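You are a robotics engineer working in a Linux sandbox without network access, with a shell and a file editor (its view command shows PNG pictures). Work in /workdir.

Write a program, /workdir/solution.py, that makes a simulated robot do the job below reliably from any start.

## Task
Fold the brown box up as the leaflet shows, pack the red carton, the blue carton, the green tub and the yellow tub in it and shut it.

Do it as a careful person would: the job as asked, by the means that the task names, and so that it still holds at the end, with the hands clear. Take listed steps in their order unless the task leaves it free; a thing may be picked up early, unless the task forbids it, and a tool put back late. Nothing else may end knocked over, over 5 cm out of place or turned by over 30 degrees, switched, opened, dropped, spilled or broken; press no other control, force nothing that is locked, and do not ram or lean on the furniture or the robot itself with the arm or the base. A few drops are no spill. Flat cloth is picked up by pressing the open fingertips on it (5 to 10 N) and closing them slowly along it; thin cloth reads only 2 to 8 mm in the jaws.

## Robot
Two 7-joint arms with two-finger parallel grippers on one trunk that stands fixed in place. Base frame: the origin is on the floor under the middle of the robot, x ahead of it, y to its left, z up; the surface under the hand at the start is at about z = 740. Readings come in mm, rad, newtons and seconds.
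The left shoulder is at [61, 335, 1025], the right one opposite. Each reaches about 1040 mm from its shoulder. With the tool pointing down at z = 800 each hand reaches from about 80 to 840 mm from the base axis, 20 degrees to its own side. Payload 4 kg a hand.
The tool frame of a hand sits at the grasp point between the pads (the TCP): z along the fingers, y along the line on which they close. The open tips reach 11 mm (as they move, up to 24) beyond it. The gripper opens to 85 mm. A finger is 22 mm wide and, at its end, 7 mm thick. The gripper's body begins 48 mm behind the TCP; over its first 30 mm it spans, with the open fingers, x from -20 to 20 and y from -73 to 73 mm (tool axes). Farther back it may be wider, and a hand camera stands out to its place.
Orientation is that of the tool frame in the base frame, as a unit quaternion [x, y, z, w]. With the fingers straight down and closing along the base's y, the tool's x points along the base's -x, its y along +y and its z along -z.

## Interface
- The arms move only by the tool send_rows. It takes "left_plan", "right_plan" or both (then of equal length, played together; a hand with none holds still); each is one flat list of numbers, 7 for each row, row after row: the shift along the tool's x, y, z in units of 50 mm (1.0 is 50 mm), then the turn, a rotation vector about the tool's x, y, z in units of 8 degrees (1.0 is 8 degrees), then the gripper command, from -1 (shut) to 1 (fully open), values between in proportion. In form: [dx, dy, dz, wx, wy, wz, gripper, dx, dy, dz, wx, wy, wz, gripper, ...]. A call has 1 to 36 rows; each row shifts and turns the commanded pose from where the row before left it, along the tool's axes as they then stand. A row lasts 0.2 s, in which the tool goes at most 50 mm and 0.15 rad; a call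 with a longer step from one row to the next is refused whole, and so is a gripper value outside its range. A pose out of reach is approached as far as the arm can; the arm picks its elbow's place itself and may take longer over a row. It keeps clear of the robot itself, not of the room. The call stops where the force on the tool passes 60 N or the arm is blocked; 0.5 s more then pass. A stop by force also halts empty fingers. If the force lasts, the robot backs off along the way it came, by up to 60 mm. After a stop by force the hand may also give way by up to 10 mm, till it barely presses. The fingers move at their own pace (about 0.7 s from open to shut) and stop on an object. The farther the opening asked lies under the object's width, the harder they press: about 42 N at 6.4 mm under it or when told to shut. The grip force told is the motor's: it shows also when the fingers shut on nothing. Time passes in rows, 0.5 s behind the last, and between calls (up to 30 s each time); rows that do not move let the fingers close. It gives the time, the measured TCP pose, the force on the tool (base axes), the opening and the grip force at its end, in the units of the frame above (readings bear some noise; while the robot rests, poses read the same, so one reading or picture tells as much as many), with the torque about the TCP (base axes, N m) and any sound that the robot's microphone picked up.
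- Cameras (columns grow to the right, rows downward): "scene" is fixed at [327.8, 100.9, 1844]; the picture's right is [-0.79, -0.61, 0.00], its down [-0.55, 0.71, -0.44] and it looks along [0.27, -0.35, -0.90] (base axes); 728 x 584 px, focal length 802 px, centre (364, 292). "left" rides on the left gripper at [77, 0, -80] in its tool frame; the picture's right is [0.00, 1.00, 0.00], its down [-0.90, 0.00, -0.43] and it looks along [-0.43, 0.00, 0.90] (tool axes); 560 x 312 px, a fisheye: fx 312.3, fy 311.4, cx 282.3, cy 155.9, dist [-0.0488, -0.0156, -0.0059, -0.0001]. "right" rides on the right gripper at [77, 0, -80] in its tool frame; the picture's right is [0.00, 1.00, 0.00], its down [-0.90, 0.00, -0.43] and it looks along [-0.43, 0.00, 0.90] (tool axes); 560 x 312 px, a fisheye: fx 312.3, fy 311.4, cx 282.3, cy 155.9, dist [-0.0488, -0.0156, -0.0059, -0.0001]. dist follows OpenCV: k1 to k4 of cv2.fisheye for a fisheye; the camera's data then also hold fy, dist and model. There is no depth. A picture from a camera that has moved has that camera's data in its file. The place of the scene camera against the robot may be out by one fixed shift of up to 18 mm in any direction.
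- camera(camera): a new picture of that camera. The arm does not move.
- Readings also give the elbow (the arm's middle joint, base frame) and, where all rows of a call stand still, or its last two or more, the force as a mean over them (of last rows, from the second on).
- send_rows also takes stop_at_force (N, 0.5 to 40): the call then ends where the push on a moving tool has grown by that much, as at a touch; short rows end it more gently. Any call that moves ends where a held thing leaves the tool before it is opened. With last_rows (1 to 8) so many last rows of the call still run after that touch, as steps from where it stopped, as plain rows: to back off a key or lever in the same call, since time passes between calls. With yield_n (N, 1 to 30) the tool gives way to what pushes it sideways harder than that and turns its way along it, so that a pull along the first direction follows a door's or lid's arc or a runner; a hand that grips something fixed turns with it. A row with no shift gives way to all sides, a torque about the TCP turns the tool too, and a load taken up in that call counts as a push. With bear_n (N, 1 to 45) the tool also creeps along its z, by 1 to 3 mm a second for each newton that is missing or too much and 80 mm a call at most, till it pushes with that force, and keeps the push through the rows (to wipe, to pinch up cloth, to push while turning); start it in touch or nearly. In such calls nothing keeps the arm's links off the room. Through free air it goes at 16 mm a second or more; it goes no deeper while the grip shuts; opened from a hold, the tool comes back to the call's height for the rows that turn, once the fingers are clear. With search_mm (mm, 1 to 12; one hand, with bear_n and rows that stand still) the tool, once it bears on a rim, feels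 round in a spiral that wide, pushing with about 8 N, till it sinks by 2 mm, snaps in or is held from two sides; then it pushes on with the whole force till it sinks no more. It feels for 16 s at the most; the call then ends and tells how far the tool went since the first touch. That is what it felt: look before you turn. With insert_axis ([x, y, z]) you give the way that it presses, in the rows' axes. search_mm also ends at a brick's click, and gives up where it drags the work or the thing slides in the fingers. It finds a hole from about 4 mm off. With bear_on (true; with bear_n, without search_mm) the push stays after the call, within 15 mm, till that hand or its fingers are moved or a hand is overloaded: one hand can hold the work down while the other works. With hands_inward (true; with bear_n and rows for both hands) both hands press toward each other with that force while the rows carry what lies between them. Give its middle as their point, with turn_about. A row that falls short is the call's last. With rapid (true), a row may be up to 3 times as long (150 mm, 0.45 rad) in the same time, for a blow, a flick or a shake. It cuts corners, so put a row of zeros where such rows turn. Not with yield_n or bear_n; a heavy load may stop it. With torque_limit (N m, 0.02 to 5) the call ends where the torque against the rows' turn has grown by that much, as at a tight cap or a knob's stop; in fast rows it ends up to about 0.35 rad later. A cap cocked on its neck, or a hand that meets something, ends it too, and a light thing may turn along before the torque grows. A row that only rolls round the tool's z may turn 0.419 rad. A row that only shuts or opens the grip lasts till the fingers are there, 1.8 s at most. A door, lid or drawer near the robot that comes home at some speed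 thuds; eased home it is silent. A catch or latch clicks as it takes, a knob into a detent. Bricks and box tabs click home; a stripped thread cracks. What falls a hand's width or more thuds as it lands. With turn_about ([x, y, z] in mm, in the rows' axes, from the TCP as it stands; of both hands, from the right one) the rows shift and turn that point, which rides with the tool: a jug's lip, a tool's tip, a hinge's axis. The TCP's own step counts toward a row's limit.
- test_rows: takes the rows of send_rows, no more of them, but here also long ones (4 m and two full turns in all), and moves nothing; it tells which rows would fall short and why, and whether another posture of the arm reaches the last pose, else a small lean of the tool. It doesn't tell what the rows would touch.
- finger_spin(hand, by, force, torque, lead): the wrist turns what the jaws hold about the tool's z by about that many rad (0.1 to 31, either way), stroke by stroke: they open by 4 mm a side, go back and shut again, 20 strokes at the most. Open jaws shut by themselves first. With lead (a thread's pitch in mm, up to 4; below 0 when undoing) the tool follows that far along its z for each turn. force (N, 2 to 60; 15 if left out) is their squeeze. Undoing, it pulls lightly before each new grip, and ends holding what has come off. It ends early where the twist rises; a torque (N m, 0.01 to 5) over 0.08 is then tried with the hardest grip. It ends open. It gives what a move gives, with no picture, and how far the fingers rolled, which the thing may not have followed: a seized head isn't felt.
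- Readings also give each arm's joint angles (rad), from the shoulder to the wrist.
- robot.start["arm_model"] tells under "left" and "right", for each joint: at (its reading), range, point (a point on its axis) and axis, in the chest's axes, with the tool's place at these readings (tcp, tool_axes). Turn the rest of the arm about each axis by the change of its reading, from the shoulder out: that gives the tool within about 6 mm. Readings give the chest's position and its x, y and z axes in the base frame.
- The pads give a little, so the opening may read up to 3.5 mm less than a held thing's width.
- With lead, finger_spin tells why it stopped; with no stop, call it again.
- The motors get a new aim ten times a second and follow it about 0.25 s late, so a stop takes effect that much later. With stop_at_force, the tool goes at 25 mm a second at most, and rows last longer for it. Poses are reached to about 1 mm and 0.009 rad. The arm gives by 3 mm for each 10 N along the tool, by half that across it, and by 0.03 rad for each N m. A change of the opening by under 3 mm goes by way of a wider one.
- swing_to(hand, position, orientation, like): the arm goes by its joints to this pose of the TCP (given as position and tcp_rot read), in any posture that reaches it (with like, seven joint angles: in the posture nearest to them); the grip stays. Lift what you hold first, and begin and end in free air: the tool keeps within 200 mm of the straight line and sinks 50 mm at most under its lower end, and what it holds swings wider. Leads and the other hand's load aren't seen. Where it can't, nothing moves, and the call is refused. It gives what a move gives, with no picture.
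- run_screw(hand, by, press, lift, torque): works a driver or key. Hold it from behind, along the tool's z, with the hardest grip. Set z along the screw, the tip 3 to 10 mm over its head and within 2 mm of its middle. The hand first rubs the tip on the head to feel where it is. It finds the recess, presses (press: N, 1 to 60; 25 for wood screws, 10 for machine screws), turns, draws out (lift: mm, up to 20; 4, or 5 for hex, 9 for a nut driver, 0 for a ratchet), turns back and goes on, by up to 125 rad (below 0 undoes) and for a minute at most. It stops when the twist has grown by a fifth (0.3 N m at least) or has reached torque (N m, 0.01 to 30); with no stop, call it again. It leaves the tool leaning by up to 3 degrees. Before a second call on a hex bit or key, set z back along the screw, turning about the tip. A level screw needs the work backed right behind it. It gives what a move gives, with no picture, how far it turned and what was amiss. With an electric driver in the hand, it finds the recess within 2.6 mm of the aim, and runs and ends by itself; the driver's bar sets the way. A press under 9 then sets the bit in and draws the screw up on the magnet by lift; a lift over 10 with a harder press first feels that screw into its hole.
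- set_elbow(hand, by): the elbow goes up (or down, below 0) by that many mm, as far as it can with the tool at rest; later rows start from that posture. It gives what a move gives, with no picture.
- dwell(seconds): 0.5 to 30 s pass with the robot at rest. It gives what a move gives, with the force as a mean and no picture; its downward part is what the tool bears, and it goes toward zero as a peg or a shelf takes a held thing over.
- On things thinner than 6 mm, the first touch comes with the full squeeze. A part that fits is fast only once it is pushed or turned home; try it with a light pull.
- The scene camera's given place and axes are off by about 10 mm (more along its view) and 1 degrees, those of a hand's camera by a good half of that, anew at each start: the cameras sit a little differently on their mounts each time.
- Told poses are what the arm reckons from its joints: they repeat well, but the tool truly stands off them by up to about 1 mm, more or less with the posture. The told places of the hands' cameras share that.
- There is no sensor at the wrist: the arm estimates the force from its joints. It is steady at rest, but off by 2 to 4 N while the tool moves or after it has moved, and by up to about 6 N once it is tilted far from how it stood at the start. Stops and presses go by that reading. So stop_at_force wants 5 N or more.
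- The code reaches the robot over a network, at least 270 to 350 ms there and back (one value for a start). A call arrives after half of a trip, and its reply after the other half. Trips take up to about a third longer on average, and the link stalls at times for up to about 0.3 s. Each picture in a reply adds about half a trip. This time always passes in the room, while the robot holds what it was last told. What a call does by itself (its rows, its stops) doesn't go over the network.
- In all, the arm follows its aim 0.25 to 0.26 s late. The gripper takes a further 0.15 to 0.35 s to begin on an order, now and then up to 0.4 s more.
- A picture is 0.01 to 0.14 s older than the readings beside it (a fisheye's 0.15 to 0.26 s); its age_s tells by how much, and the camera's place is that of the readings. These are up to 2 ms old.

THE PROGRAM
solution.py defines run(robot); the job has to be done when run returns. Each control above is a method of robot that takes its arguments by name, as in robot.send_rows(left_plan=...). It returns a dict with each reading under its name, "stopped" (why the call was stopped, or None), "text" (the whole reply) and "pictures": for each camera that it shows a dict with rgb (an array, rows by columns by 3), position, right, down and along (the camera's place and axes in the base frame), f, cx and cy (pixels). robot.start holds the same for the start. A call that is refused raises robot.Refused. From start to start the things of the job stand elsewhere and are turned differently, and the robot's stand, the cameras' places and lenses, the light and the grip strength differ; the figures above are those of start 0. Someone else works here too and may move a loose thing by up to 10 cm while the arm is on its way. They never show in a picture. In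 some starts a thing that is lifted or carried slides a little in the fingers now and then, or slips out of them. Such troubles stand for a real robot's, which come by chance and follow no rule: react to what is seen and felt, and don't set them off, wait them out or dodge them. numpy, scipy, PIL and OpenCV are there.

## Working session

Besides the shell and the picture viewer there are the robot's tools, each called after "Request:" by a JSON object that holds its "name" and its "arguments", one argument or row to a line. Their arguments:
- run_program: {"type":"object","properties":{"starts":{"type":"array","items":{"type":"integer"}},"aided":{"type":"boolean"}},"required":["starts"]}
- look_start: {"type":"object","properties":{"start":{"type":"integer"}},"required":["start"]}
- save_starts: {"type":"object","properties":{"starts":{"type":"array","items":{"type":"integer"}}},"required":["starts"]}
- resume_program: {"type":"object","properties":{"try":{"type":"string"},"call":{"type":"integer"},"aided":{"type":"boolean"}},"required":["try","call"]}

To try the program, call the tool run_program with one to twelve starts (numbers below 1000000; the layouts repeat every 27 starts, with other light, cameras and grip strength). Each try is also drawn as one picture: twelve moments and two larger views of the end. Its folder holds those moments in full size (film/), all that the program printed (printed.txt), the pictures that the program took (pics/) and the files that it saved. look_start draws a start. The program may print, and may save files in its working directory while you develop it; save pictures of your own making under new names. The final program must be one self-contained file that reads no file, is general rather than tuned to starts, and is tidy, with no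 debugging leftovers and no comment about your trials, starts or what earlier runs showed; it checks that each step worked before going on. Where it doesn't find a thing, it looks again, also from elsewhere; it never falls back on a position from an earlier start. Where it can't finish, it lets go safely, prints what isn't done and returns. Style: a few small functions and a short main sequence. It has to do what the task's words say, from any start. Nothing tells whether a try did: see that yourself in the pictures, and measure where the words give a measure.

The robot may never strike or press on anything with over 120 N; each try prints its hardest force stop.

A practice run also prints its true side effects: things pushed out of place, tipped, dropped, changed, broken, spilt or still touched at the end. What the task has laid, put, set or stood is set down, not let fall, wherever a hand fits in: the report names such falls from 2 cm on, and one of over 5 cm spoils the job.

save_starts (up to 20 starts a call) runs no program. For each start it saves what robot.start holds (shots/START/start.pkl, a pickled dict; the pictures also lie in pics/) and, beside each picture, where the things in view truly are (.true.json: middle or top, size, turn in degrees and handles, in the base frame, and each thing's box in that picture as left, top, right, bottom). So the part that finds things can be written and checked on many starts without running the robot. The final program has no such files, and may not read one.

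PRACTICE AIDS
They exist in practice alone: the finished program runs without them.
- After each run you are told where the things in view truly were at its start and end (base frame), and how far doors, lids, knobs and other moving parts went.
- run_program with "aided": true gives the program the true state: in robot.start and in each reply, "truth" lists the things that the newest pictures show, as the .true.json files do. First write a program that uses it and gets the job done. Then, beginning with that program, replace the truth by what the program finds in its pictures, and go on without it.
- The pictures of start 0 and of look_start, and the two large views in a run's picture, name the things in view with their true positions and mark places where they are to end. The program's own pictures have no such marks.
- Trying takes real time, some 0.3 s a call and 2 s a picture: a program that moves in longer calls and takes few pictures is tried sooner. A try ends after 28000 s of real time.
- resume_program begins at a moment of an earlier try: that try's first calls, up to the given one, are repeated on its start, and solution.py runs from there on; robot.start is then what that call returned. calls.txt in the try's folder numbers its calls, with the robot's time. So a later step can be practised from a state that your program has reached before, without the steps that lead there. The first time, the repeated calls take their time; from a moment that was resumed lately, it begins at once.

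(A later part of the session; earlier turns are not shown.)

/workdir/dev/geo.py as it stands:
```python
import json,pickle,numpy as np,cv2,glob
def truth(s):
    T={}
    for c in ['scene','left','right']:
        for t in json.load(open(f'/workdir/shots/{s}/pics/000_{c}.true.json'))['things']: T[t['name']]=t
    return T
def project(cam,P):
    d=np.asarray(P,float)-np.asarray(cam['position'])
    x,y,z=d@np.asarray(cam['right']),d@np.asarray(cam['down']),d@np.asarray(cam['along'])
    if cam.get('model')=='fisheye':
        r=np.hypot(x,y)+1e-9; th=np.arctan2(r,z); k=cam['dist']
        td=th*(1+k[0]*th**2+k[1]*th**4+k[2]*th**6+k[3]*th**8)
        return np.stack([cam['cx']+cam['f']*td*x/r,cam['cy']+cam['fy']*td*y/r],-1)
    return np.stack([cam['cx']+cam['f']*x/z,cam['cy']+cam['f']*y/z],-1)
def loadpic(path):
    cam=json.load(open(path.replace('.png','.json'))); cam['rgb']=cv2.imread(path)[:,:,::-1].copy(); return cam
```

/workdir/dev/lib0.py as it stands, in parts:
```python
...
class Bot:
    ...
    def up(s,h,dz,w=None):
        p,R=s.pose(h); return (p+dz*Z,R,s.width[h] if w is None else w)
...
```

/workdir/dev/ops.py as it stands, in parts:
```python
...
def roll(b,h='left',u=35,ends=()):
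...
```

View /workdir/v/blank_raw.png

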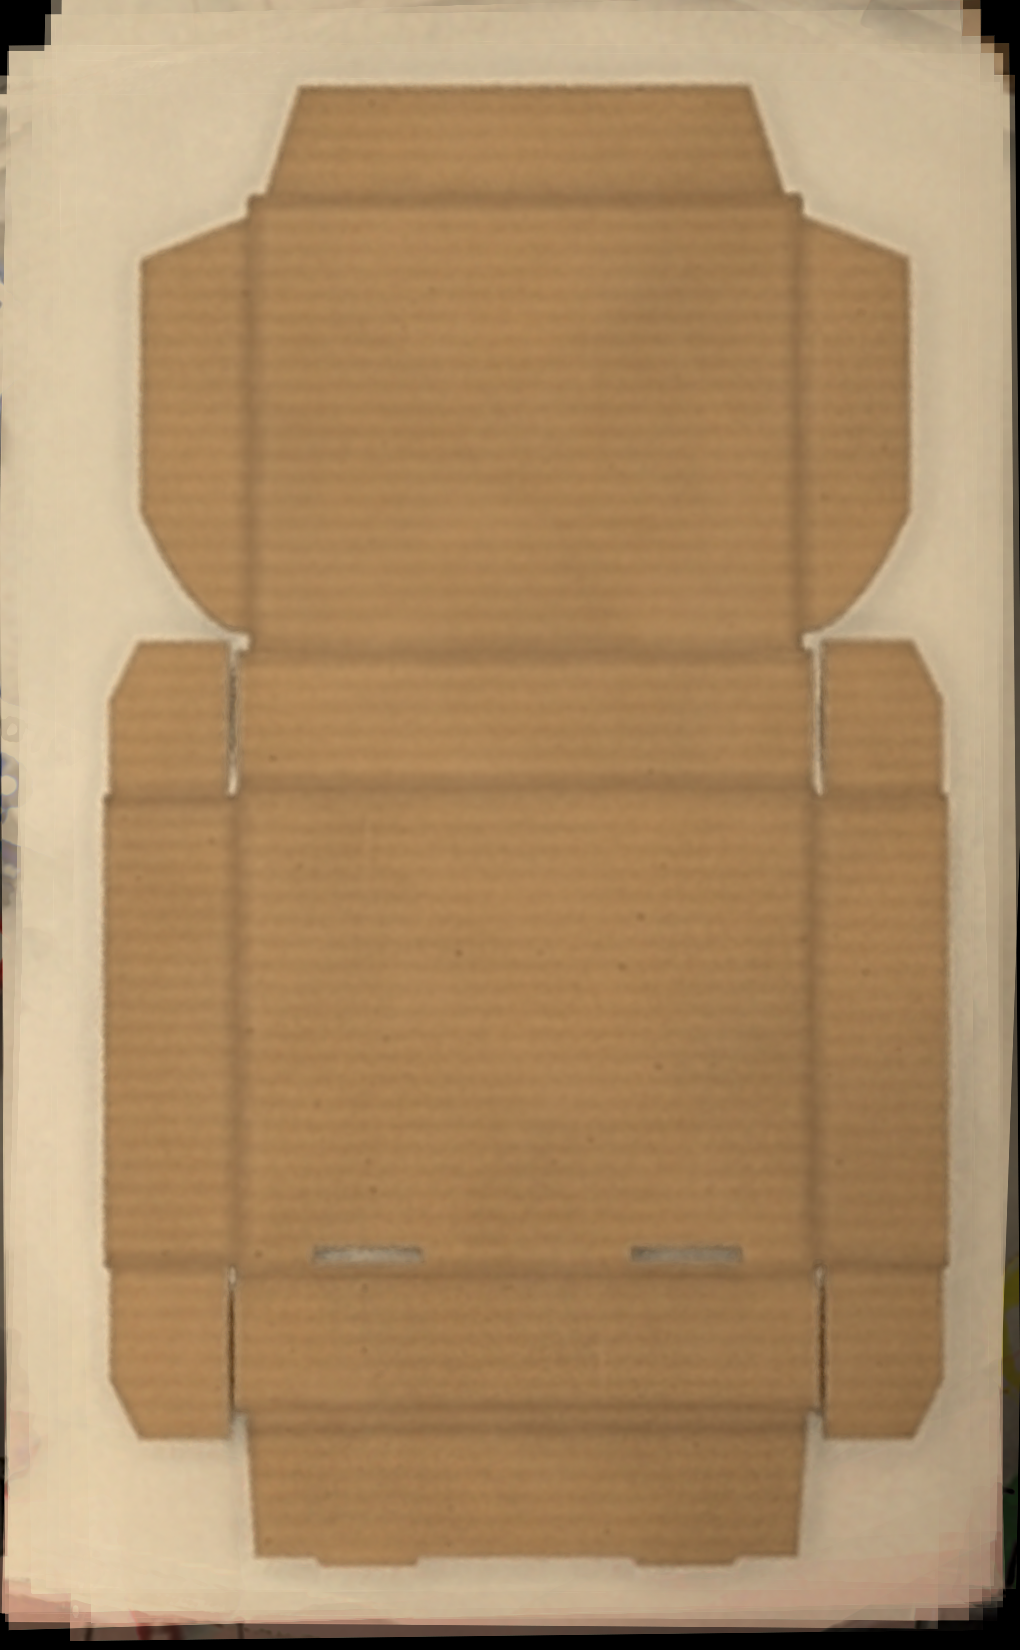

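```bash
cd /workdir/dev; python - <<'EOF'
import pickle,numpy as np
from geo import *
for i in range(27):
    T=truth(i); s=pickle.load(open(f'/workdir/shots/{i}/start.pkl','rb'))
    print(i,T['brown box']['centre'][2],T['brown box']['size'],[T[n]['size'] for n in ('red carton','blue carton','green tub','yellow tub')],s['chest position'],np.round(s['left_position']),np.round(s['right_position']),np.round(s['arm_model']['left']['point'][1]), round(s['pictures']['left']['f']))
print(s['arm_model']['right'])
EOF
```

```text
0 741.0 [193.0, 163.0, 3.0] [[70.0, 50.0, 33.0], [70.0, 50.0, 33.0], [54.0, 54.0, 33.0], [54.0, 54.0, 33.0]] [0.0, -0.1, 1024.7] [ 501.  507. 1053.] [ 507. -420. 1076.] [ 61. 335.   0.] 312
1 741.0 [193.0, 163.0, 3.0] [[70.0, 50.0, 33.0], [70.0, 50.0, 33.0], [54.0, 54.0, 33.0], [54.0, 54.0, 33.0]] [-0.1, -0.2, 1024.8] [ 543.  -25. 1060.] [ 438. -515. 1083.] [ 63. 334.   0.] 312
2 741.0 [193.0, 163.0, 3.0] [[70.0, 50.0, 33.0], [70.0, 50.0, 33.0], [54.0, 54.0, 33.0], [54.0, 54.0, 33.0]] [-0.0, 0.1, 1024.7] [ 543.  -32. 1067.] [ 512. -584. 1028.] [ 63. 334.   0.] 312
3 741.0 [193.0, 163.0, 3.0] [[70.0, 50.0, 33.0], [70.0, 50.0, 33.0], [54.0, 54.0, 33.0], [54.0, 54.0, 33.0]] [0.1, -0.0, 1024.7] [535. -97. 979.] [ 511. -535. 1034.] [ 64. 334.   0.] 312
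4 741.0 [193.0, 163.0, 3.0] [[70.0, 50.0, 33.0], [70.0, 50.0, 33.0], [54.0, 54.0, 33.0], [54.0, 54.0, 33.0]] [0.1, -0.1, 1024.8] [ 519.  451. 1022.] [ 474. -584. 1019.] [ 61. 335.   0.] 312
5 741.0 [193.0, 163.0, 3.0] [[70.0, 50.0, 33.0], [70.0, 50.0, 33.0], [54.0, 54.0, 33.0], [54.0, 54.0, 33.0]] [0.1, 0.1, 1024.7] [ 455.  -70. 1041.] [ 458. -604. 1037.] [ 64. 334.   0.] 312
6 741.0 [193.0, 163.0, 3.0] [[70.0, 50.0, 33.0], [70.0, 50.0, 33.0], [54.0, 54.0, 33.0], [54.0, 54.0, 33.0]] [-0.0, -0.1, 1024.7] [505. 496. 994.] [ 511. -559. 1005.] [ 61. 335.   0.] 312
7 741.0 [193.0, 163.0, 3.0] [[70.0, 50.0, 33.0], [70.0, 50.0, 33.0], [54.0, 54.0, 33.0], [54.0, 54.0, 33.0]] [-0.0, -0.0, 1024.9] [ 376.  -14. 1002.] [ 520. -457.  975.] [ 64. 334.   0.] 312
8 741.0 [193.0, 163.0, 3.0] [[70.0, 50.0, 33.0], [70.0, 50.0, 33.0], [54.0, 54.0, 33.0], [54.0, 54.0, 33.0]] [0.0, -0.2, 1024.7] [ 376.    5. 1025.] [ 502. -519. 1058.] [ 64. 334.   0.] 312
9 741.0 [193.0, 163.0, 3.0] [[70.0, 50.0, 33.0], [70.0, 50.0, 33.0], [54.0, 54.0, 33.0], [54.0, 54.0, 33.0]] [0.3, -0.1, 1024.8] [508. 488. 983.] [ 481. -484.  998.] [ 61. 335.   0.] 312
10 741.0 [193.0, 163.0, 3.0] [[70.0, 50.0, 33.0], [70.0, 50.0, 33.0], [54.0, 54.0, 33.0], [54.0, 54.0, 33.0]] [0.1, 0.1, 1024.8] [376.  -4. 996.] [ 444. -406. 1082.] [ 64. 333.   0.] 312
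11 741.0 [193.0, 163.0, 3.0] [[70.0, 50.0, 33.0], [70.0, 50.0, 33.0], [54.0, 54.0, 33.0], [54.0, 54.0, 33.0]] [0.0, -0.1, 1024.9] [376.  19. 990.] [ 494. -569. 1046.] [ 64. 334.   0.] 312
12 741.0 [193.0, 163.0, 3.0] [[70.0, 50.0, 33.0], [70.0, 50.0, 33.0], [54.0, 54.0, 33.0], [54.0, 54.0, 33.0]] [-0.1, -0.0, 1024.5] [ 375.   29. 1023.] [ 503. -444. 1081.] [ 63. 334.   0.] 312
13 741.0 [193.0, 163.0, 3.0] [[70.0, 50.0, 33.0], [70.0, 50.0, 33.0], [54.0, 54.0, 33.0], [54.0, 54.0, 33.0]] [0.0, 0.0, 1024.8] [460.  28. 987.] [ 476. -408. 1032.] [ 63. 334.   0.] 312
14 741.0 [193.0, 163.0, 3.0] [[70.0, 50.0, 33.0], [70.0, 50.0, 33.0], [54.0, 54.0, 33.0], [54.0, 54.0, 33.0]] [0.1, -0.1, 1024.6] [ 452.  -85. 1060.] [ 439. -522. 1082.] [ 64. 333.   0.] 312
15 741.0 [193.0, 163.0, 3.0] [[70.0, 50.0, 33.0], [70.0, 50.0, 33.0], [54.0, 54.0, 33.0], [54.0, 54.0, 33.0]] [0.1, 0.1, 1024.8] [ 543.  -28. 1072.] [ 384. -570.  996.] [ 63. 334.   0.] 312
16 741.0 [193.0, 163.0, 3.0] [[70.0, 50.0, 33.0], [70.0, 50.0, 33.0], [54.0, 54.0, 33.0], [54.0, 54.0, 33.0]] [-0.0, 0.0, 1024.7] [376.  10. 985.] [ 476. -582. 1022.] [ 64. 333.   0.] 312
17 741.0 [193.0, 163.0, 3.0] [[70.0, 50.0, 33.0], [70.0, 50.0, 33.0], [54.0, 54.0, 33.0], [54.0, 54.0, 33.0]] [0.0, -0.3, 1024.7] [ 514.  472. 1008.] [ 365. -479.  996.] [ 61. 335.   0.] 312
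18 741.0 [193.0, 163.0, 3.0] [[70.0, 50.0, 33.0], [70.0, 50.0, 33.0], [54.0, 54.0, 33.0], [54.0, 54.0, 33.0]] [0.0, -0.1, 1024.7] [ 542.   34. 1063.] [ 476. -384. 1074.] [ 62. 335.   0.] 312
19 741.0 [193.0, 163.0, 3.0] [[70.0, 50.0, 33.0], [70.0, 50.0, 33.0], [54.0, 54.0, 33.0], [54.0, 54.0, 33.0]] [-0.1, 0.1, 1024.9] [ 376.   13. 1043.] [ 461. -425. 1018.] [ 64. 334.   0.] 312
20 741.0 [193.0, 163.0, 3.0] [[70.0, 50.0, 33.0], [70.0, 50.0, 33.0], [54.0, 54.0, 33.0], [54.0, 54.0, 33.0]] [-0.1, -0.0, 1024.7] [ 374.  -42. 1040.] [ 519. -545.  998.] [ 64. 333.   0.] 312
21 741.0 [193.0, 163.0, 3.0] [[70.0, 50.0, 33.0], [70.0, 50.0, 33.0], [54.0, 54.0, 33.0], [54.0, 54.0, 33.0]] [-0.2, 0.1, 1025.1] [ 455.  -73. 1083.] [ 436. -496. 1053.] [ 64. 333.   0.] 312
22 741.0 [193.0, 163.0, 3.0] [[70.0, 50.0, 33.0], [70.0, 50.0, 33.0], [54.0, 54.0, 33.0], [54.0, 54.0, 33.0]] [-0.1, -0.1, 1024.8] [458.  38. 989.] [ 490. -472.  988.] [ 62. 335.   0.] 312
23 741.0 [193.0, 163.0, 3.0] [[70.0, 50.0, 33.0], [70.0, 50.0, 33.0], [54.0, 54.0, 33.0], [54.0, 54.0, 33.0]] [0.1, -0.2, 1024.8] [ 451.  -88. 1056.] [ 369. -569.  979.] [ 64. 333.   0.] 312
24 741.0 [193.0, 163.0, 3.0] [[70.0, 50.0, 33.0], [70.0, 50.0, 33.0], [54.0, 54.0, 33.0], [54.0, 54.0, 33.0]] [-0.1, -0.0, 1024.9] [511. 478. 985.] [ 445. -480. 1075.] [ 61. 335.   0.] 312
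25 741.0 [193.0, 163.0, 3.0] [[70.0, 50.0, 33.0], [70.0, 50.0, 33.0], [54.0, 54.0, 33.0], [54.0, 54.0, 33.0]] [0.1, 0.1, 1024.8] [459.  41. 972.] [ 505. -558.  993.] [ 62. 335.   0.] 312
26 741.0 [193.0, 163.0, 3.0] [[70.0, 50.0, 33.0], [70.0, 50.0, 33.0], [54.0, 54.0, 33.0], [54.0, 54.0, 33.0]] [0.1, 0.2, 1024.8] [374. -39. 973.] [ 508. -556.  973.] [ 64. 334.   0.] 312
{'at': [-0.12025, 0.54786, 0.57578, 1.42908, -0.30316, 1.25297, -2.41815], 'range': [[-3.05433, 3.05433], [-2.19911, 2.19911], [-3.05433, 3.05433], [0.03491, 2.53073], [-3.05433, 3.05433], [-2.04204, 2.04204], [-3.05433, 3.05433]], 'point': [[60.0, -330.0, -128.4], [59.4, -335.3, 0.0], [167.4, -354.8, 179.6], [279.8, -363.0, 357.4], [431.8, -489.2, 290.5], [507.3, -555.7, 257.5], [507.5, -555.6, 90.0]], 'axis': [[0.0, 0.0, 1.0], [0.12, 0.9928, 0.0], [-0.5172, 0.0625, -0.8536], [0.562, 0.777, -0.2836], [-0.7121, 0.629, 0.3119], [0.662, 0.7495, 0.0001], [-0.0005, 0.0003, 1.0]], 'slides': [False, False, False, False, False, False, False], 'tcp': [507.6, -555.6, -52.0], 'tool_axes': [[-1.0, 0.0002, -0.0005], [0.0002, 1.0, -0.0003], [0.0005, -0.0003, -1.0]]}
```

```bash
mkdir -p /workdir/src && cd /workdir/src && cat > p1.py <<'EOF'
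"""Folds a roll-end mailer box, packs two cartons and two tubs in it and shuts it.

Lengths are in mm and angles in degrees. The box frame has its origin on the table under the middle
of the box's floor, with u to the right, v toward the lid and w up.
"""
from collections import namedtuple

import cv2
import numpy as np
from scipy.optimize import least_squares
from scipy.spatial.transform import Rotation

X, Y, Z = np.eye(3)
TABLE = 740.0
SIDE = {"left": -1, "right": 1}
OTHER = {"left": "right", "right": "left"}


class Snag(Exception):
    """A move or a check did not go as planned."""


# ---------------------------------------------------------------- geometry

def vec(*values):
    return np.array(values, float)


def unit(v):
    return v / np.linalg.norm(v)


def sin(angle):
    return np.sin(np.radians(angle))


def cos(angle):
    return np.cos(np.radians(angle))


def wrap(angle):
    return (angle + 180) % 360 - 180


def bearing(v):
    return np.degrees(np.arctan2(v[1], v[0]))


def level(angle):
    return vec(cos(angle), sin(angle), 0)


def turn(axis, angle):
    return cv2.Rodrigues(axis * np.radians(angle))[0]


def axes(z, x):
    """The rotation whose z axis is z and whose x axis is as near to x as can be."""
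    z = unit(z)
    y = unit(np.cross(z, x))
    return np.column_stack([np.cross(y, z), y, z])


# ---------------------------------------------------------------- the box

Panel = namedtuple("Panel", "parent hinge outward rim tangent")


def panel(parent, hinge, outward, corners):
    """A panel of the flat blank, with points along its rim in the card's middle plane."""
    corners = np.array([(u, v, 1.5) for u, v in corners])
    if cv2.contourArea(corners[:, :2].astype(np.float32), True) < 0:
        corners = corners[::-1]
    rim, tangent = [], []
    for a, b in zip(corners, np.roll(corners, -1, 0)):
        count = max(1, round(np.linalg.norm(b - a) / 6))
        rim += [a] + [a + (b - a) * (i + 0.5) / count for i in range(count)]
        tangent += [0 * X] + [unit(b - a)] * count
    return Panel(parent, vec(*hinge, 1.5), vec(*outward, 0), np.array(rim), np.array(tangent))


def blank_panels():
    def both(half):
        return half + [(-u, v) for u, v in half[::-1]]

    panels = {
        "floor": panel(None, (0, 0), (0, 1), both([(96.5, -81.5), (96.5, 81.5)])),
        "front": panel("floor", (0, -81.5), (0, -1), both([(97, -81.5), (97, -126.5)])),
        "top": panel("front", (0, -126.5), (0, -1), both([(93.5, -126.5), (93.5, -133.5)])),
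        "inner": panel("top", (0, -133.5), (0, -1), both(
            [(93, -133.5), (91, -175.5), (71, -175.5), (69, -178.5), (38, -178.5), (36, -175.5)])),
        "back": panel("floor", (0, 81.5), (0, 1), both([(96, 81.5), (95, 126.5)])),
        "lid": panel("back", (0, 126.5), (0, 1), both([(92.5, 126.5), (92.5, 279.5)])),
        "flap": panel("lid", (0, 279.5), (0, 1), both([(87, 279.5), (76, 317)])),
    }
    for hand, s in SIDE.items():
        def add(name, parent, hinge, outward, corners):
            panels[f"{hand} {name}"] = panel(parent, (s * hinge[0], hinge[1]), (s * outward[0], outward[1]),
                                             [(s * u, v) for u, v in corners])

        side = f"{hand} side"
        add("side", "floor", (96.5, 0), (1, 0), [(96.5, -78), (141.5, -78), (141.5, 78), (96.5, 78)])
        add("front ear", side, (0, -78), (0, -1), [(100, -78), (140, -78), (140, -116), (130, -136), (100, -136)])
        add("back ear", side, (0, 78), (0, 1), [(100, 78), (140, 78), (140, 111), (130, 131), (100, 131)])
        add("wing", "lid", (92.5, 0), (1, 0),
            [(92.5, 133), (102, 137), (114, 149), (129, 174), (129, 259), (92.5, 273)])
    return panels


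PANELS = blank_panels()


class Box:
    """Where the box is and how far each of its creases is bent."""

    def __init__(self, x, y, yaw, **bends):
        self.state = {**dict.fromkeys(PANELS, 0.0), **bends, "x": x, "y": y, "yaw": yaw}

    def __getitem__(self, name):
        return self.state[name]

    def but(self, changes):
        return Box(**{**self.state, **changes})

    def way(self, u, v, w):
        return turn(Z, self["yaw"]) @ vec(u, v, w)

    def at(self, u, v, w):
        return vec(self["x"], self["y"], TABLE) + self.way(u, v, w)

    def local(self, point):
        return (point - self.at(0, 0, 0)) @ turn(Z, self["yaw"])

    def frames(self):
        """For each panel, the rotation and shift that take it from the flat blank to its place."""
        frames = {None: (turn(Z, self["yaw"]), self.at(0, 0, 0))}
        for name, p in PANELS.items():
            rotation, shift = frames[p.parent]
            bent = rotation @ turn(vec(p.outward[1], -p.outward[0], 0), self[name])
            frames[name] = (bent, shift + (rotation - bent) @ p.hinge)
        return frames

    def rims(self):
        """All rim points, their tangents and the normals of their panels."""
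        frames = self.frames()
        parts = [(p.rim @ frames[name][0].T + frames[name][1], p.tangent @ frames[name][0].T,
                  np.broadcast_to(frames[name][0][:, 2], p.rim.shape)) for name, p in PANELS.items()]
        return [np.concatenate(part) for part in zip(*parts)]


RIM_OWNER = np.concatenate([[name] * len(p.rim) for name, p in PANELS.items()])
RIM_SPLITS = np.cumsum([len(p.rim) for p in PANELS.values()])[:-1]


# ---------------------------------------------------------------- pictures

SHUT_FINGERS = np.array([(20, 312), (140, 245), (205, 245), (205, 190), (235, 172), (330, 172), (360, 190),
                         (360, 245), (425, 245), (545, 312)])


class Camera:
    """What is learnt about a camera: how it sits on its mount and how the table looks through it."""

    def __init__(self):
        self.mount = np.zeros(6)
        self.tint = None


class View:
    """One picture, with its colours taken against the table's."""

    def __init__(self, camera, picture):
        self.camera, self.picture = camera, picture
        self.axes = np.column_stack([picture["right"], picture["down"], picture["along"]])
        log = np.log(cv2.GaussianBlur(picture["rgb"].astype(np.float32), (0, 0), 0.7) + 3)
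        self.light = log[..., 2]
        self.free = np.ones(self.light.shape, np.uint8)
        if "dist" in picture:
            cv2.fillPoly(self.free, [SHUT_FINGERS], 0)
        tints = np.dstack([log[..., 1] - log[..., 2], log[..., 0] - log[..., 1]])
        bright = np.percentile(self.light, 75)
        if camera.tint is None:
            spots = self.sample(np.dstack([tints, self.light, self.free]), self.project(grid(420, 820, -750, 50)))
            spots = spots[(spots[..., 3] > 0.99) & (spots[..., 2] > bright - 0.25)]
            camera.tint = np.median(spots[:, :2], 0)
        self.yellow, self.red = (tints - camera.tint).transpose(2, 0, 1).astype(np.float32)
        dark = ((self.light < bright - 0.75) & (self.yellow < 0.1)).astype(np.uint8)
        dark = cv2.dilate(cv2.erode(dark, np.ones((7, 7))), np.ones((13, 13)))
        self.known = (self.free & (1 - dark)).astype(np.float32)
        self.card = np.clip(self.yellow / 0.22, 0, 1) * (self.yellow < 0.6) * (self.red > 0) * (self.red < 0.45)
        self.vote = np.clip(4 * self.card - 2, -1, 1) * self.known

    def project(self, points):
        p, mount = self.picture, self.camera.mount
        seen = ((points - p["position"]) @ self.axes - mount[:3]) @ turn(mount[3:], 1)
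        flat, depth = seen[..., :2], seen[..., 2:]
        if "dist" not in p:
            return flat / depth * p["f"] + (p["cx"], p["cy"])
        radius = np.linalg.norm(flat, axis=-1, keepdims=True) + 1e-9
        angle = np.arctan2(radius, depth)
        bent = angle * np.polyval([*p["dist"][::-1], 1], np.minimum(angle, 1.2) ** 2)
        return flat / radius * bent * (p["f"], p["fy"]) + (p["cx"], p["cy"])

    @staticmethod
    def sample(image, pixels):
        return cv2.remap(image.astype(np.float32), pixels.astype(np.float32), None, cv2.INTER_LINEAR)


def grid(x0, x1, y0, y1, z=TABLE, step=4):
    xs, ys = np.meshgrid(np.arange(x0, x1, step), np.arange(y0, y1, step), indexing="ij")
    return np.dstack([xs, ys, np.full(xs.shape, z)]).astype(float)


# ---------------------------------------------------------------- finding the box

def silhouette(view, box):
    """The box as the view would show it, and the pixels of its rims on both faces of the card."""
    points, _, normals = box.rims()
    faces = view.project(np.stack([points + 1.5 * normals, points - 1.5 * normals]))
    mask = np.zeros(view.light.shape, np.uint8)
    for face in faces:
        for polygon in np.split(np.round(face * 8).astype(np.int32), RIM_SPLITS):
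            cv2.fillPoly(mask, [polygon], 1, shift=3)
    return mask, faces


def overlap(views, box):
    return sum(float((view.vote * silhouette(view, box)[0]).sum()) for view in views)


def outline_edges(view, box, reach):
    """Follows the box's outline through the view and seeks the card's edge up to reach pixels from it.

    Gives the rim points that were matched, their face, the edge's pixel and normal, and how many were tried.
    """
    points, tangents, normals = box.rims()
    mask, faces = silhouette(view, box)
    middle = faces.mean(0)
    along = view.project(points + tangents) - middle
    along /= np.linalg.norm(along, axis=1, keepdims=True) + 1e-9
    out = along[:, ::-1] * (1, -1)
    out *= np.sign(((view.project(points + np.cross(tangents, normals)) - middle) * out).sum(1, keepdims=True))
    upper = ((faces[0] - faces[1]) * out).sum(1) > 0
    pixels = np.where(upper[:, None], faces[0], faces[1])

    def probe(image, offsets, chosen=slice(None), sideways=0):
        return view.sample(image, (pixels + sideways * along)[chosen, None] + out[chosen, None] * offsets[:, None])

    chosen = np.flatnonzero(tangents.any(1) & (probe(mask, vec(2.5, 4, 6)).max(1) < 0.1)
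                            & (probe(mask, vec(-2, -4)).min(1) > 0.9) & (probe(view.known, vec(-4, 4)).min(1) > 0.99))
    if not len(chosen):
        return chosen, chosen, pixels[chosen], out[chosen], 0
    offsets = np.arange(-reach - 4, reach + 4.1, 0.5)
    card, light, known = (np.mean([probe(image, offsets, chosen, k) for k in (-1.5, 0, 1.5)], 0)
                          for image in (view.card, np.exp(view.light), view.known))
    count = len(offsets) - 16
    step = sum(card[:, 8 - k:8 - k + count] - card[:, 8 + k:8 + k + count] for k in (4, 6, 8)) / 3
    step *= (known[:, :count] > 0.99) & (known[:, 16:] > 0.99)
    slope = np.abs(light[:, 9:9 + count] - light[:, 7:7 + count]) / light.max(1, keepdims=True)
    score = np.clip(step, 0, 0.7) * (0.05 + slope) * (1 - 0.3 * np.abs(offsets[8:-8]) / reach)
    best = score.argmax(1)
    weight = score ** 4 * (np.abs(np.arange(count) - best[:, None]) <= 2) + 1e-30
    offset = weight @ offsets[8:-8] / weight.sum(1)
    good = step[np.arange(len(best)), best] > 0.35
    found = chosen[good]
    return found, np.where(upper[found], 1.5, -1.5), pixels[found] + out[found] * offset[good, None], out[found], len(chosen)


def fit_box(views, box, bends=(), cameras=(), reaches=(14, 8, 4, 3)):
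    """Lays the box's outline onto the card's edges by moving it, the named bends and the cameras' mounts.

    Gives the box and the share of its visible outline that then lies on an edge.
    """
    names = ["x", "y", "yaw", *bends]
    prior = np.concatenate([[box[name] for name in names]] + [camera.mount for camera in cameras])
    spread = np.concatenate([[6, 6, 3], [10] * len(bends)] + [[3, 3, 3, 0.5, 0.5, 0.5]] * len(cameras))

    def unpack(values):
        for camera, mount in zip(cameras, values[len(names):].reshape(-1, 6)):
            camera.mount = mount
        return box.but(dict(zip(names, values)))

    def misses(values):
        points, _, normals = unpack(values).rims()
        parts = [((view.project(points[i] + face[:, None] * normals[i]) - pixels) * out).sum(1)
                 for view, (i, face, pixels, out, _) in zip(views, edges)]
        return np.concatenate(parts + [(values - prior) / spread])

    values = prior.copy()
    for reach in reaches:
        edges = [outline_edges(view, unpack(values), reach) for view in views]
        values = least_squares(misses, values, loss="cauchy", f_scale=reach / 4, x_scale=spread, max_nfev=12).x
    hits = (np.abs(misses(values)[:-len(values)]) < 2).sum()
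    return unpack(values), hits / max(sum(e[4] for e in edges), 30)


def find_blank(views, shape):
    """Searches the table for the parts of the box that lie flat; shape tells which those are."""
    places = grid(100, 1050, -800, 300)
    votes = sum(view.sample(view.vote, view.project(places)) for view in views)
    best = (-np.inf,)
    for yaw in range(-180, 180, 4):
        points = shape.but({"x": 0, "y": 0, "yaw": yaw}).rims()[0]
        inside = np.zeros((181, 181), np.uint8)
        for polygon in np.split(np.round(points[:, 1::-1] / 4 + 90).astype(np.int32), RIM_SPLITS):
            cv2.fillPoly(inside, [polygon], 1)
        template = 2.0 * inside - cv2.dilate(inside, np.ones((11, 11)))
        scores = cv2.filter2D(np.clip(votes, -1, 1), -1, template, borderType=cv2.BORDER_CONSTANT)
        cell = np.unravel_index(scores.argmax(), scores.shape)
        best = max(best, (scores[cell], *places[cell][:2], yaw))
    return shape.but(dict(zip(("x", "y", "yaw"), best[1:])))


def scan_bend(views, box, name, low=0, high=120):
    """The bend of one crease that best explains the views; of equally good ones, the nearest to the expected."""
    angles = np.arange(low, high + 1, 4.0)
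    scores = [overlap(views, box.but({name: a})) - 2 * abs(a - box[name]) for a in angles]
    return angles[np.argmax(scores)]


def ear_bend(view, box, name):
    """An ear stands before card of its own colour, so it is found by the dark flutes of its cut edge."""
    rim, tangent = PANELS[name].rim, PANELS[name].tangent
    upper = (np.abs(rim[:, 0]) > 130) & (np.abs(rim[:, 1]) > 90) & tangent.any(1)
    angles, scores = np.arange(-60, 125, 2.0), []
    for angle in angles:
        rotation, shift = box.but({name: angle}).frames()[name]
        spots = (rim[upper, None, None] + tangent[upper, None, None] * vec(-2, 0, 2)[:, None, None]
                 + Z * vec(-4, 0, 4)[:, None]).reshape(-1, 3, 3) @ rotation.T + shift
        pixels = view.project(spots)
        light, free = view.sample(view.light, pixels), view.sample(view.free, pixels).min(1)
        scores.append(np.mean(free * np.clip(np.minimum(light[:, 0], light[:, 2]) - light[:, 1], -0.1, 0.4)))
    return angles[np.argmax(scores)], max(scores)


def table_edge(views):
    """The x of the table's near edge."""
    places = grid(180, 520, -600, 40)
    votes = 0
    for view in views:
        plain = (np.abs(view.red) < 0.08) & (np.abs(view.yellow) < 0.1) & (view.known > 0)
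        other = (view.card < 0.5) & ~plain
        votes += view.sample((1.0 * plain - 2.0 * other) * view.free, view.project(places)).sum(1)
    return places[np.cumsum(votes).argmin(), 0, 0]


# ---------------------------------------------------------------- finding the things to pack

Item = namedtuple("Item", "name centre yaw miss")
SLOTS = {"red carton": (-40, 31), "blue carton": (40, 31), "green tub": (-43, -28), "yellow tub": (43, -28)}


def coloured(view, name):
    red, yellow = view.red, view.yellow
    mask = {"red carton": (red > 0.42) & (yellow < 0.2) & (view.light + yellow + red > np.percentile(view.light, 75) - 0.8),
            "blue carton": (yellow < -0.3) & (red < -0.15),
            "green tub": (red < -0.3) & (yellow > 0.05),
            "yellow tub": (yellow > 0.62) & (red < 0.33) & (red > -0.1)}[name]
    return cv2.morphologyEx(mask.astype(np.uint8), cv2.MORPH_OPEN, np.ones((2, 2)))


def item_points(name, centre, yaw):
    """Points that span an item's coloured part: a whole carton, or a tub's lid."""
    if "carton" in name:
        points = [(x, y, z) for x in (-35, 0, 35) for y in (-25, 0, 25) for z in (0, 33)]
    else:
        points = [(27 * cos(a), 27 * sin(a), z) for a in range(0, 360, 15) for z in (24, 33)]
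    return centre + np.array(points) @ turn(Z, yaw).T


def spot_item(view, name, edge, floor=TABLE):
    """Finds an item on the table in one view, or gives None; miss tells how badly its shape fits, in mm."""
    mask = coloured(view, name)
    places = grid(edge - 10, 950, -900, 260, floor + 28, 3)
    amount = cv2.blur(view.sample(mask, view.project(places)), (25, 25))
    if amount.max() < 0.05:
        return None
    guess = places[amount > 0.9 * amount.max()].mean(0) - 28 * Z
    middle = view.project(guess + 28 * Z)
    scale = np.linalg.norm(view.project(guess + 28 * Z + view.axes[:, 0]) - middle)
    _, labels = cv2.connectedComponents(cv2.dilate(mask, np.ones((5, 5))))
    rows, columns = np.nonzero(mask)
    pixels, labels = np.column_stack([columns - 0.5, rows - 0.5]), labels[rows, columns]
    near = labels[np.linalg.norm(pixels - middle, axis=1) < 45 * scale]
    pixels = pixels[np.isin(labels, np.flatnonzero(np.bincount(near, minlength=1) > 0.1 * len(near)))]
    if not len(pixels):
        return None
    ways = np.array([level(a)[:2] for a in range(0, 360, 10)]).T
    extent = (pixels @ ways).max(0)

    def misses(q):
        return ((view.project(item_points(name, vec(q[0], q[1], floor), q[2])) @ ways).max(0) - extent) / scale

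    fit = min((least_squares(misses, [*guess[:2], yaw], loss="soft_l1", max_nfev=20)
               for yaw in ((0, 45, 90, 135) if "carton" in name else (0,))), key=lambda f: f.cost)
    return Item(name, vec(*fit.x[:2], floor), fit.x[2], np.sqrt(np.mean(fit.fun ** 2)))
EOF
cd /workdir/dev; cat > t1.py <<'EOF'
import sys,pickle,time; sys.path.insert(0,'/workdir/src')
from p1 import *
from geo import truth
np.set_printoptions(precision=1,suppress=True)
for i in range(27):
    s=pickle.load(open(f'/workdir/shots/{i}/start.pkl','rb')); T=truth(i); t=time.time()
    v=View(Camera(),s['pictures']['scene']); b=find_blank([v],Box(0,0,0)); t1=time.time()-t
    b2,q=fit_box([v],b); tb=T['brown box']; t2=time.time()-t
    off=vec(b2['x']-tb['centre'][0],b2['y']-tb['centre'][1])
    out=f"{i} off {off} yaw {wrap(b['yaw']-tb['yaw']):.0f} {wrap(b2['yaw']-tb['yaw']):.1f} q{q:.2f} edge {table_edge([v])-off[0]:.0f} t{t1:.1f},{t2:.1f}"
    for n in SLOTS:
        it=spot_item(v,n,250)
        out+=' | '+('None' if it is None else f"{it.centre[:2]-T[n]['centre'][:2]-off} {((it.yaw-T[n]['yaw']+90)%180-90) if 'cart' in n else 0:.0f} m{it.miss:.1f}")
    print(out)
EOF
python t1.py
```

```text
0 off [-15.1 -26.4] yaw 2 0.6 q0.62 edge 383 t0.4,0.5 | [-0.1 -4.1] 2 m3.2 | [ 2.7 -3. ] 2 m4.2 | [3.3 5.4] 0 m2.1 | [0.3 6.2] 0 m2.3
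1 off [ 5.7 -3.6] yaw 2 0.9 q1.00 edge 330 t0.4,0.4 | [-6.1 -9.5] 15 m11.2 | [  4.  -20.6] 31 m14.2 | [ 2.  -5.7] 0 m1.9 | [ 4.2 -3.3] 0 m2.0
2 off [ 4.9 -6.8] yaw 1 1.0 q0.48 edge 383 t0.4,0.4 | [-2.3 -8.3] -4 m12.3 | [ -7.1 -15.3] 63 m19.9 | [3.7 7. ] 0 m3.0 | [2.6 3.8] 0 m2.4
3 off [-5.2 21.9] yaw -2 -1.3 q0.76 edge 329 t0.4,0.4 | [-36.6 -32.4] 5 m28.3 | [ 11.8 -18.2] -84 m16.3 | [-2.6 -4.4] 0 m1.6 | [-2.1 -7.7] 0 m1.1
4 off [-3.3 25. ] yaw 1 0.8 q1.00 edge 379 t0.4,0.4 | [-3.8  3. ] 2 m10.3 | None | [ 4.6 -2.3] 0 m2.4 | [ 1.9 -4.8] 0 m1.9
5 off [-25.3   4.4] yaw -1 -0.3 q0.49 edge 381 t0.4,0.5 | [ 0.1 -9.6] -9 m12.6 | [ 31.1 -22.5] -50 m27.8 | [0.5 6.1] 0 m4.8 | [-3.   4.6] 0 m1.7
6 off [  0.3 -13.9] yaw 1 -0.2 q0.95 edge 332 t0.4,0.4 | [ 2.1 -3. ] -1 m1.9 | [ 1.8 -3.9] 0 m3.3 | [0.1 3.1] 0 m1.8 | [-2.2  0.7] 0 m1.8
7 off [13.2 11.4] yaw -2 -1.6 q0.61 edge 287 t0.4,0.4 | [  0.7 -16.8] 42 m12.5 | None | [-1.7  7.4] 0 m3.2 | [-5.2  0.3] 0 m2.8
8 off [  6.6 -14.5] yaw 1 -0.6 q0.86 edge 325 t0.4,0.4 | [3.2 1.1] -1 m1.6 | [ 5.  -0.9] -0 m2.7 | [-5.5 -2.6] 0 m1.7 | [-3.8 -1.6] 0 m1.5
9 off [ 8.5 -5. ] yaw -1 0.7 q1.00 edge 380 t0.4,0.4 | [ -1.4 -13.6] 1 m14.3 | [-19.3  -9.7] 21 m15.2 | [12.3 -4. ] 0 m13.6 | [4.1 2.3] 0 m1.8
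10 off [17.   0.5] yaw 3 1.2 q1.00 edge 383 t0.4,0.5 | [-3.8 -2.5] -1 m2.9 | [-4.1  1.5] 1 m3.4 | [6.5 0.7] 0 m1.7 | [2.  2.6] 0 m1.3
11 off [ 37.5 -10.3] yaw 1 -0.5 q0.92 edge 275 t0.4,0.5 | [ -0.9 -14.5] 48 m14.3 | [-19.2 -16.5] -3 m16.7 | [-5.2 -4. ] 0 m2.0 | [-0.1 -6.2] 0 m1.7
12 off [-18.9  -7.3] yaw -2 -1.6 q1.00 edge 379 t0.4,0.4 | [ 5.5 -6.9] 0 m3.1 | [ 5.1 -2.9] -0 m7.5 | None | [-5.7 -8.1] 0 m1.5
13 off [ 7.8 -5.8] yaw 1 -0.4 q1.00 edge 380 t0.4,0.4 | [ 2.6 -0.8] -0 m2.4 | [ 2.4 -0.3] -1 m2.4 | [-0.9  0.8] 0 m2.2 | [-1.2  0.2] 0 m1.9
14 off [ 7.8 17.5] yaw -1 0.1 q1.00 edge 328 t0.4,0.4 | [-0.1  0.4] -1 m4.3 | [ -4.1 -14.6] 45 m14.4 | [-0.4 -1.4] 0 m2.2 | [-0.5 -1.5] 0 m1.5
15 off [-14.8   2. ] yaw 1 -0.5 q1.00 edge 279 t0.4,0.5 | [-0.7 -4.2] 8 m13.5 | [  0.2 -19.8] 72 m21.4 | [ 2.5 -3. ] 0 m3.1 | None
16 off [ 13.1 -21.4] yaw 2 0.2 q0.70 edge 287 t0.4,0.5 | [  4.3 -10.8] -15 m14.4 | [  3.  -19.6] 68 m13.1 | [11.6 16.4] 0 m11.3 | [3.4 2.7] 0 m2.7
17 off [-13.1  19.5] yaw 1 0.6 q0.81 edge 329 t0.4,0.5 | [2.3 5. ] 2 m2.0 | [-19.5  -3.5] -30 m13.3 | [ 7.  -5.5] 0 m2.0 | [ 4.8 -8.2] 0 m1.9
18 off [-17.7  13.6] yaw 2 0.3 q0.53 edge 382 t0.4,0.5 | [ 1.3 -8.1] 3 m7.0 | [-0.5 -8.6] -3 m4.6 | [-1.6  1.8] 0 m2.4 | [-3.1  0.1] 0 m2.0
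19 off [19.  -8.8] yaw 2 0.2 q0.60 edge 381 t0.4,0.5 | [ 0.3 -5.7] -1 m3.1 | [-2.9 -4.4] -0 m8.1 | [-2.   1.1] 0 m2.1 | [3.6 1.8] 0 m5.0
20 off [30.3  2.4] yaw -2 -0.2 q0.99 edge 278 t0.4,0.5 | [ -1.5 -22.1] 64 m14.9 | None | [-3.2 -1.9] 0 m2.5 | [-3.8 -3.9] 0 m6.4
21 off [ 2.1 13.6] yaw 1 -0.3 q0.95 edge 326 t0.4,0.5 | [-1.2  1.6] -0 m1.8 | [ -3.9 -17.7] -39 m16.3 | [-1.9 -2.8] 0 m1.9 | [-0.7 -3.3] 0 m1.4
22 off [-17.3  -4.1] yaw 1 1.7 q0.53 edge 377 t0.4,0.5 | [-4.5  7.9] 4 m2.6 | [-11.2   0.6] 1 m1.2 | [  3.5 -11.1] 0 m1.4 | [ 6.2 -2.5] 0 m1.2
23 off [-8.7 -2.9] yaw 0 -0.3 q1.00 edge 285 t0.4,0.4 | [ 2.7 -4.7] 9 m12.8 | [  4.3 -16.1] 82 m16.2 | [ 0.1 -1.1] 0 m2.0 | [ 0.6 -1.7] 0 m1.5
24 off [ -1.7 -30.5] yaw 2 0.9 q1.00 edge 330 t0.4,0.4 | [-2.8 -2.4] -3 m5.6 | [11.4 10.1] -85 m17.8 | [ 2.2 -0.2] 0 m2.1 | [ 2.8 -1.4] 0 m2.0
25 off [-23.5  -9.4] yaw 1 -0.4 q1.00 edge 332 t0.4,0.4 | [ -5.1 -10.8] 55 m13.0 | [ -6.1 -32.4] -30 m20.1 | [-1.4 -0.2] 0 m2.7 | [-0.3  0.1] 0 m2.4
26 off [ 22.7 -20.8] yaw 0 -0.6 q1.00 edge 281 t0.4,0.4 | [ 0.7 -2.3] -0 m2.2 | [ 1.5 -1.7] -3 m3.7 | [-1.6  2. ] 0 m2.1 | [-2.  -0.2] 0 m1.7
```

```bash
cd /workdir/dev; cat > t2.py <<'EOF'
import sys,pickle,time; sys.path.insert(0,'/workdir/src')
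from p1 import *
from geo import truth
rows=[]
for i,c in [(1,'scene'),(4,'scene'),(7,'scene'),(11,'scene'),(16,'scene'),(23,'scene'),(25,'scene'),(1,'left'),(7,'left'),(11,'left'),(16,'left'),(23,'left'),(25,'left'),(5,'left')]:
    s=pickle.load(open(f'/workdir/shots/{i}/start.pkl','rb')); T=truth(i)
    v=View(Camera(),s['pictures'][c]); r=[]
    for n in ('red carton','blue carton'):
        p=v.project(vec(*T[n]['centre'])); k=40 if c=='scene' else 60
        crop=lambda im: cv2.resize(cv2.getRectSubPix(im,(2*k,2*k),(float(p[0]),float(p[1]))),(120,120),interpolation=cv2.INTER_NEAREST)
        g=lambda a: cv2.cvtColor(np.clip(128+a*200,0,255).astype(np.uint8),cv2.COLOR_GRAY2BGR)
        r+=[crop(v.picture['rgb'][:,:,::-1].copy()),crop(g(v.red)),crop(g(v.yellow)),crop(g(coloured(v,n)*2.-1))]
    rows.append(np.hstack(r))
cv2.imwrite('/workdir/v/a.png',np.hstack([np.vstack(rows[:7]),np.vstack(rows[7:])]))
EOF
python t2.py
```

```text
(no output)
```

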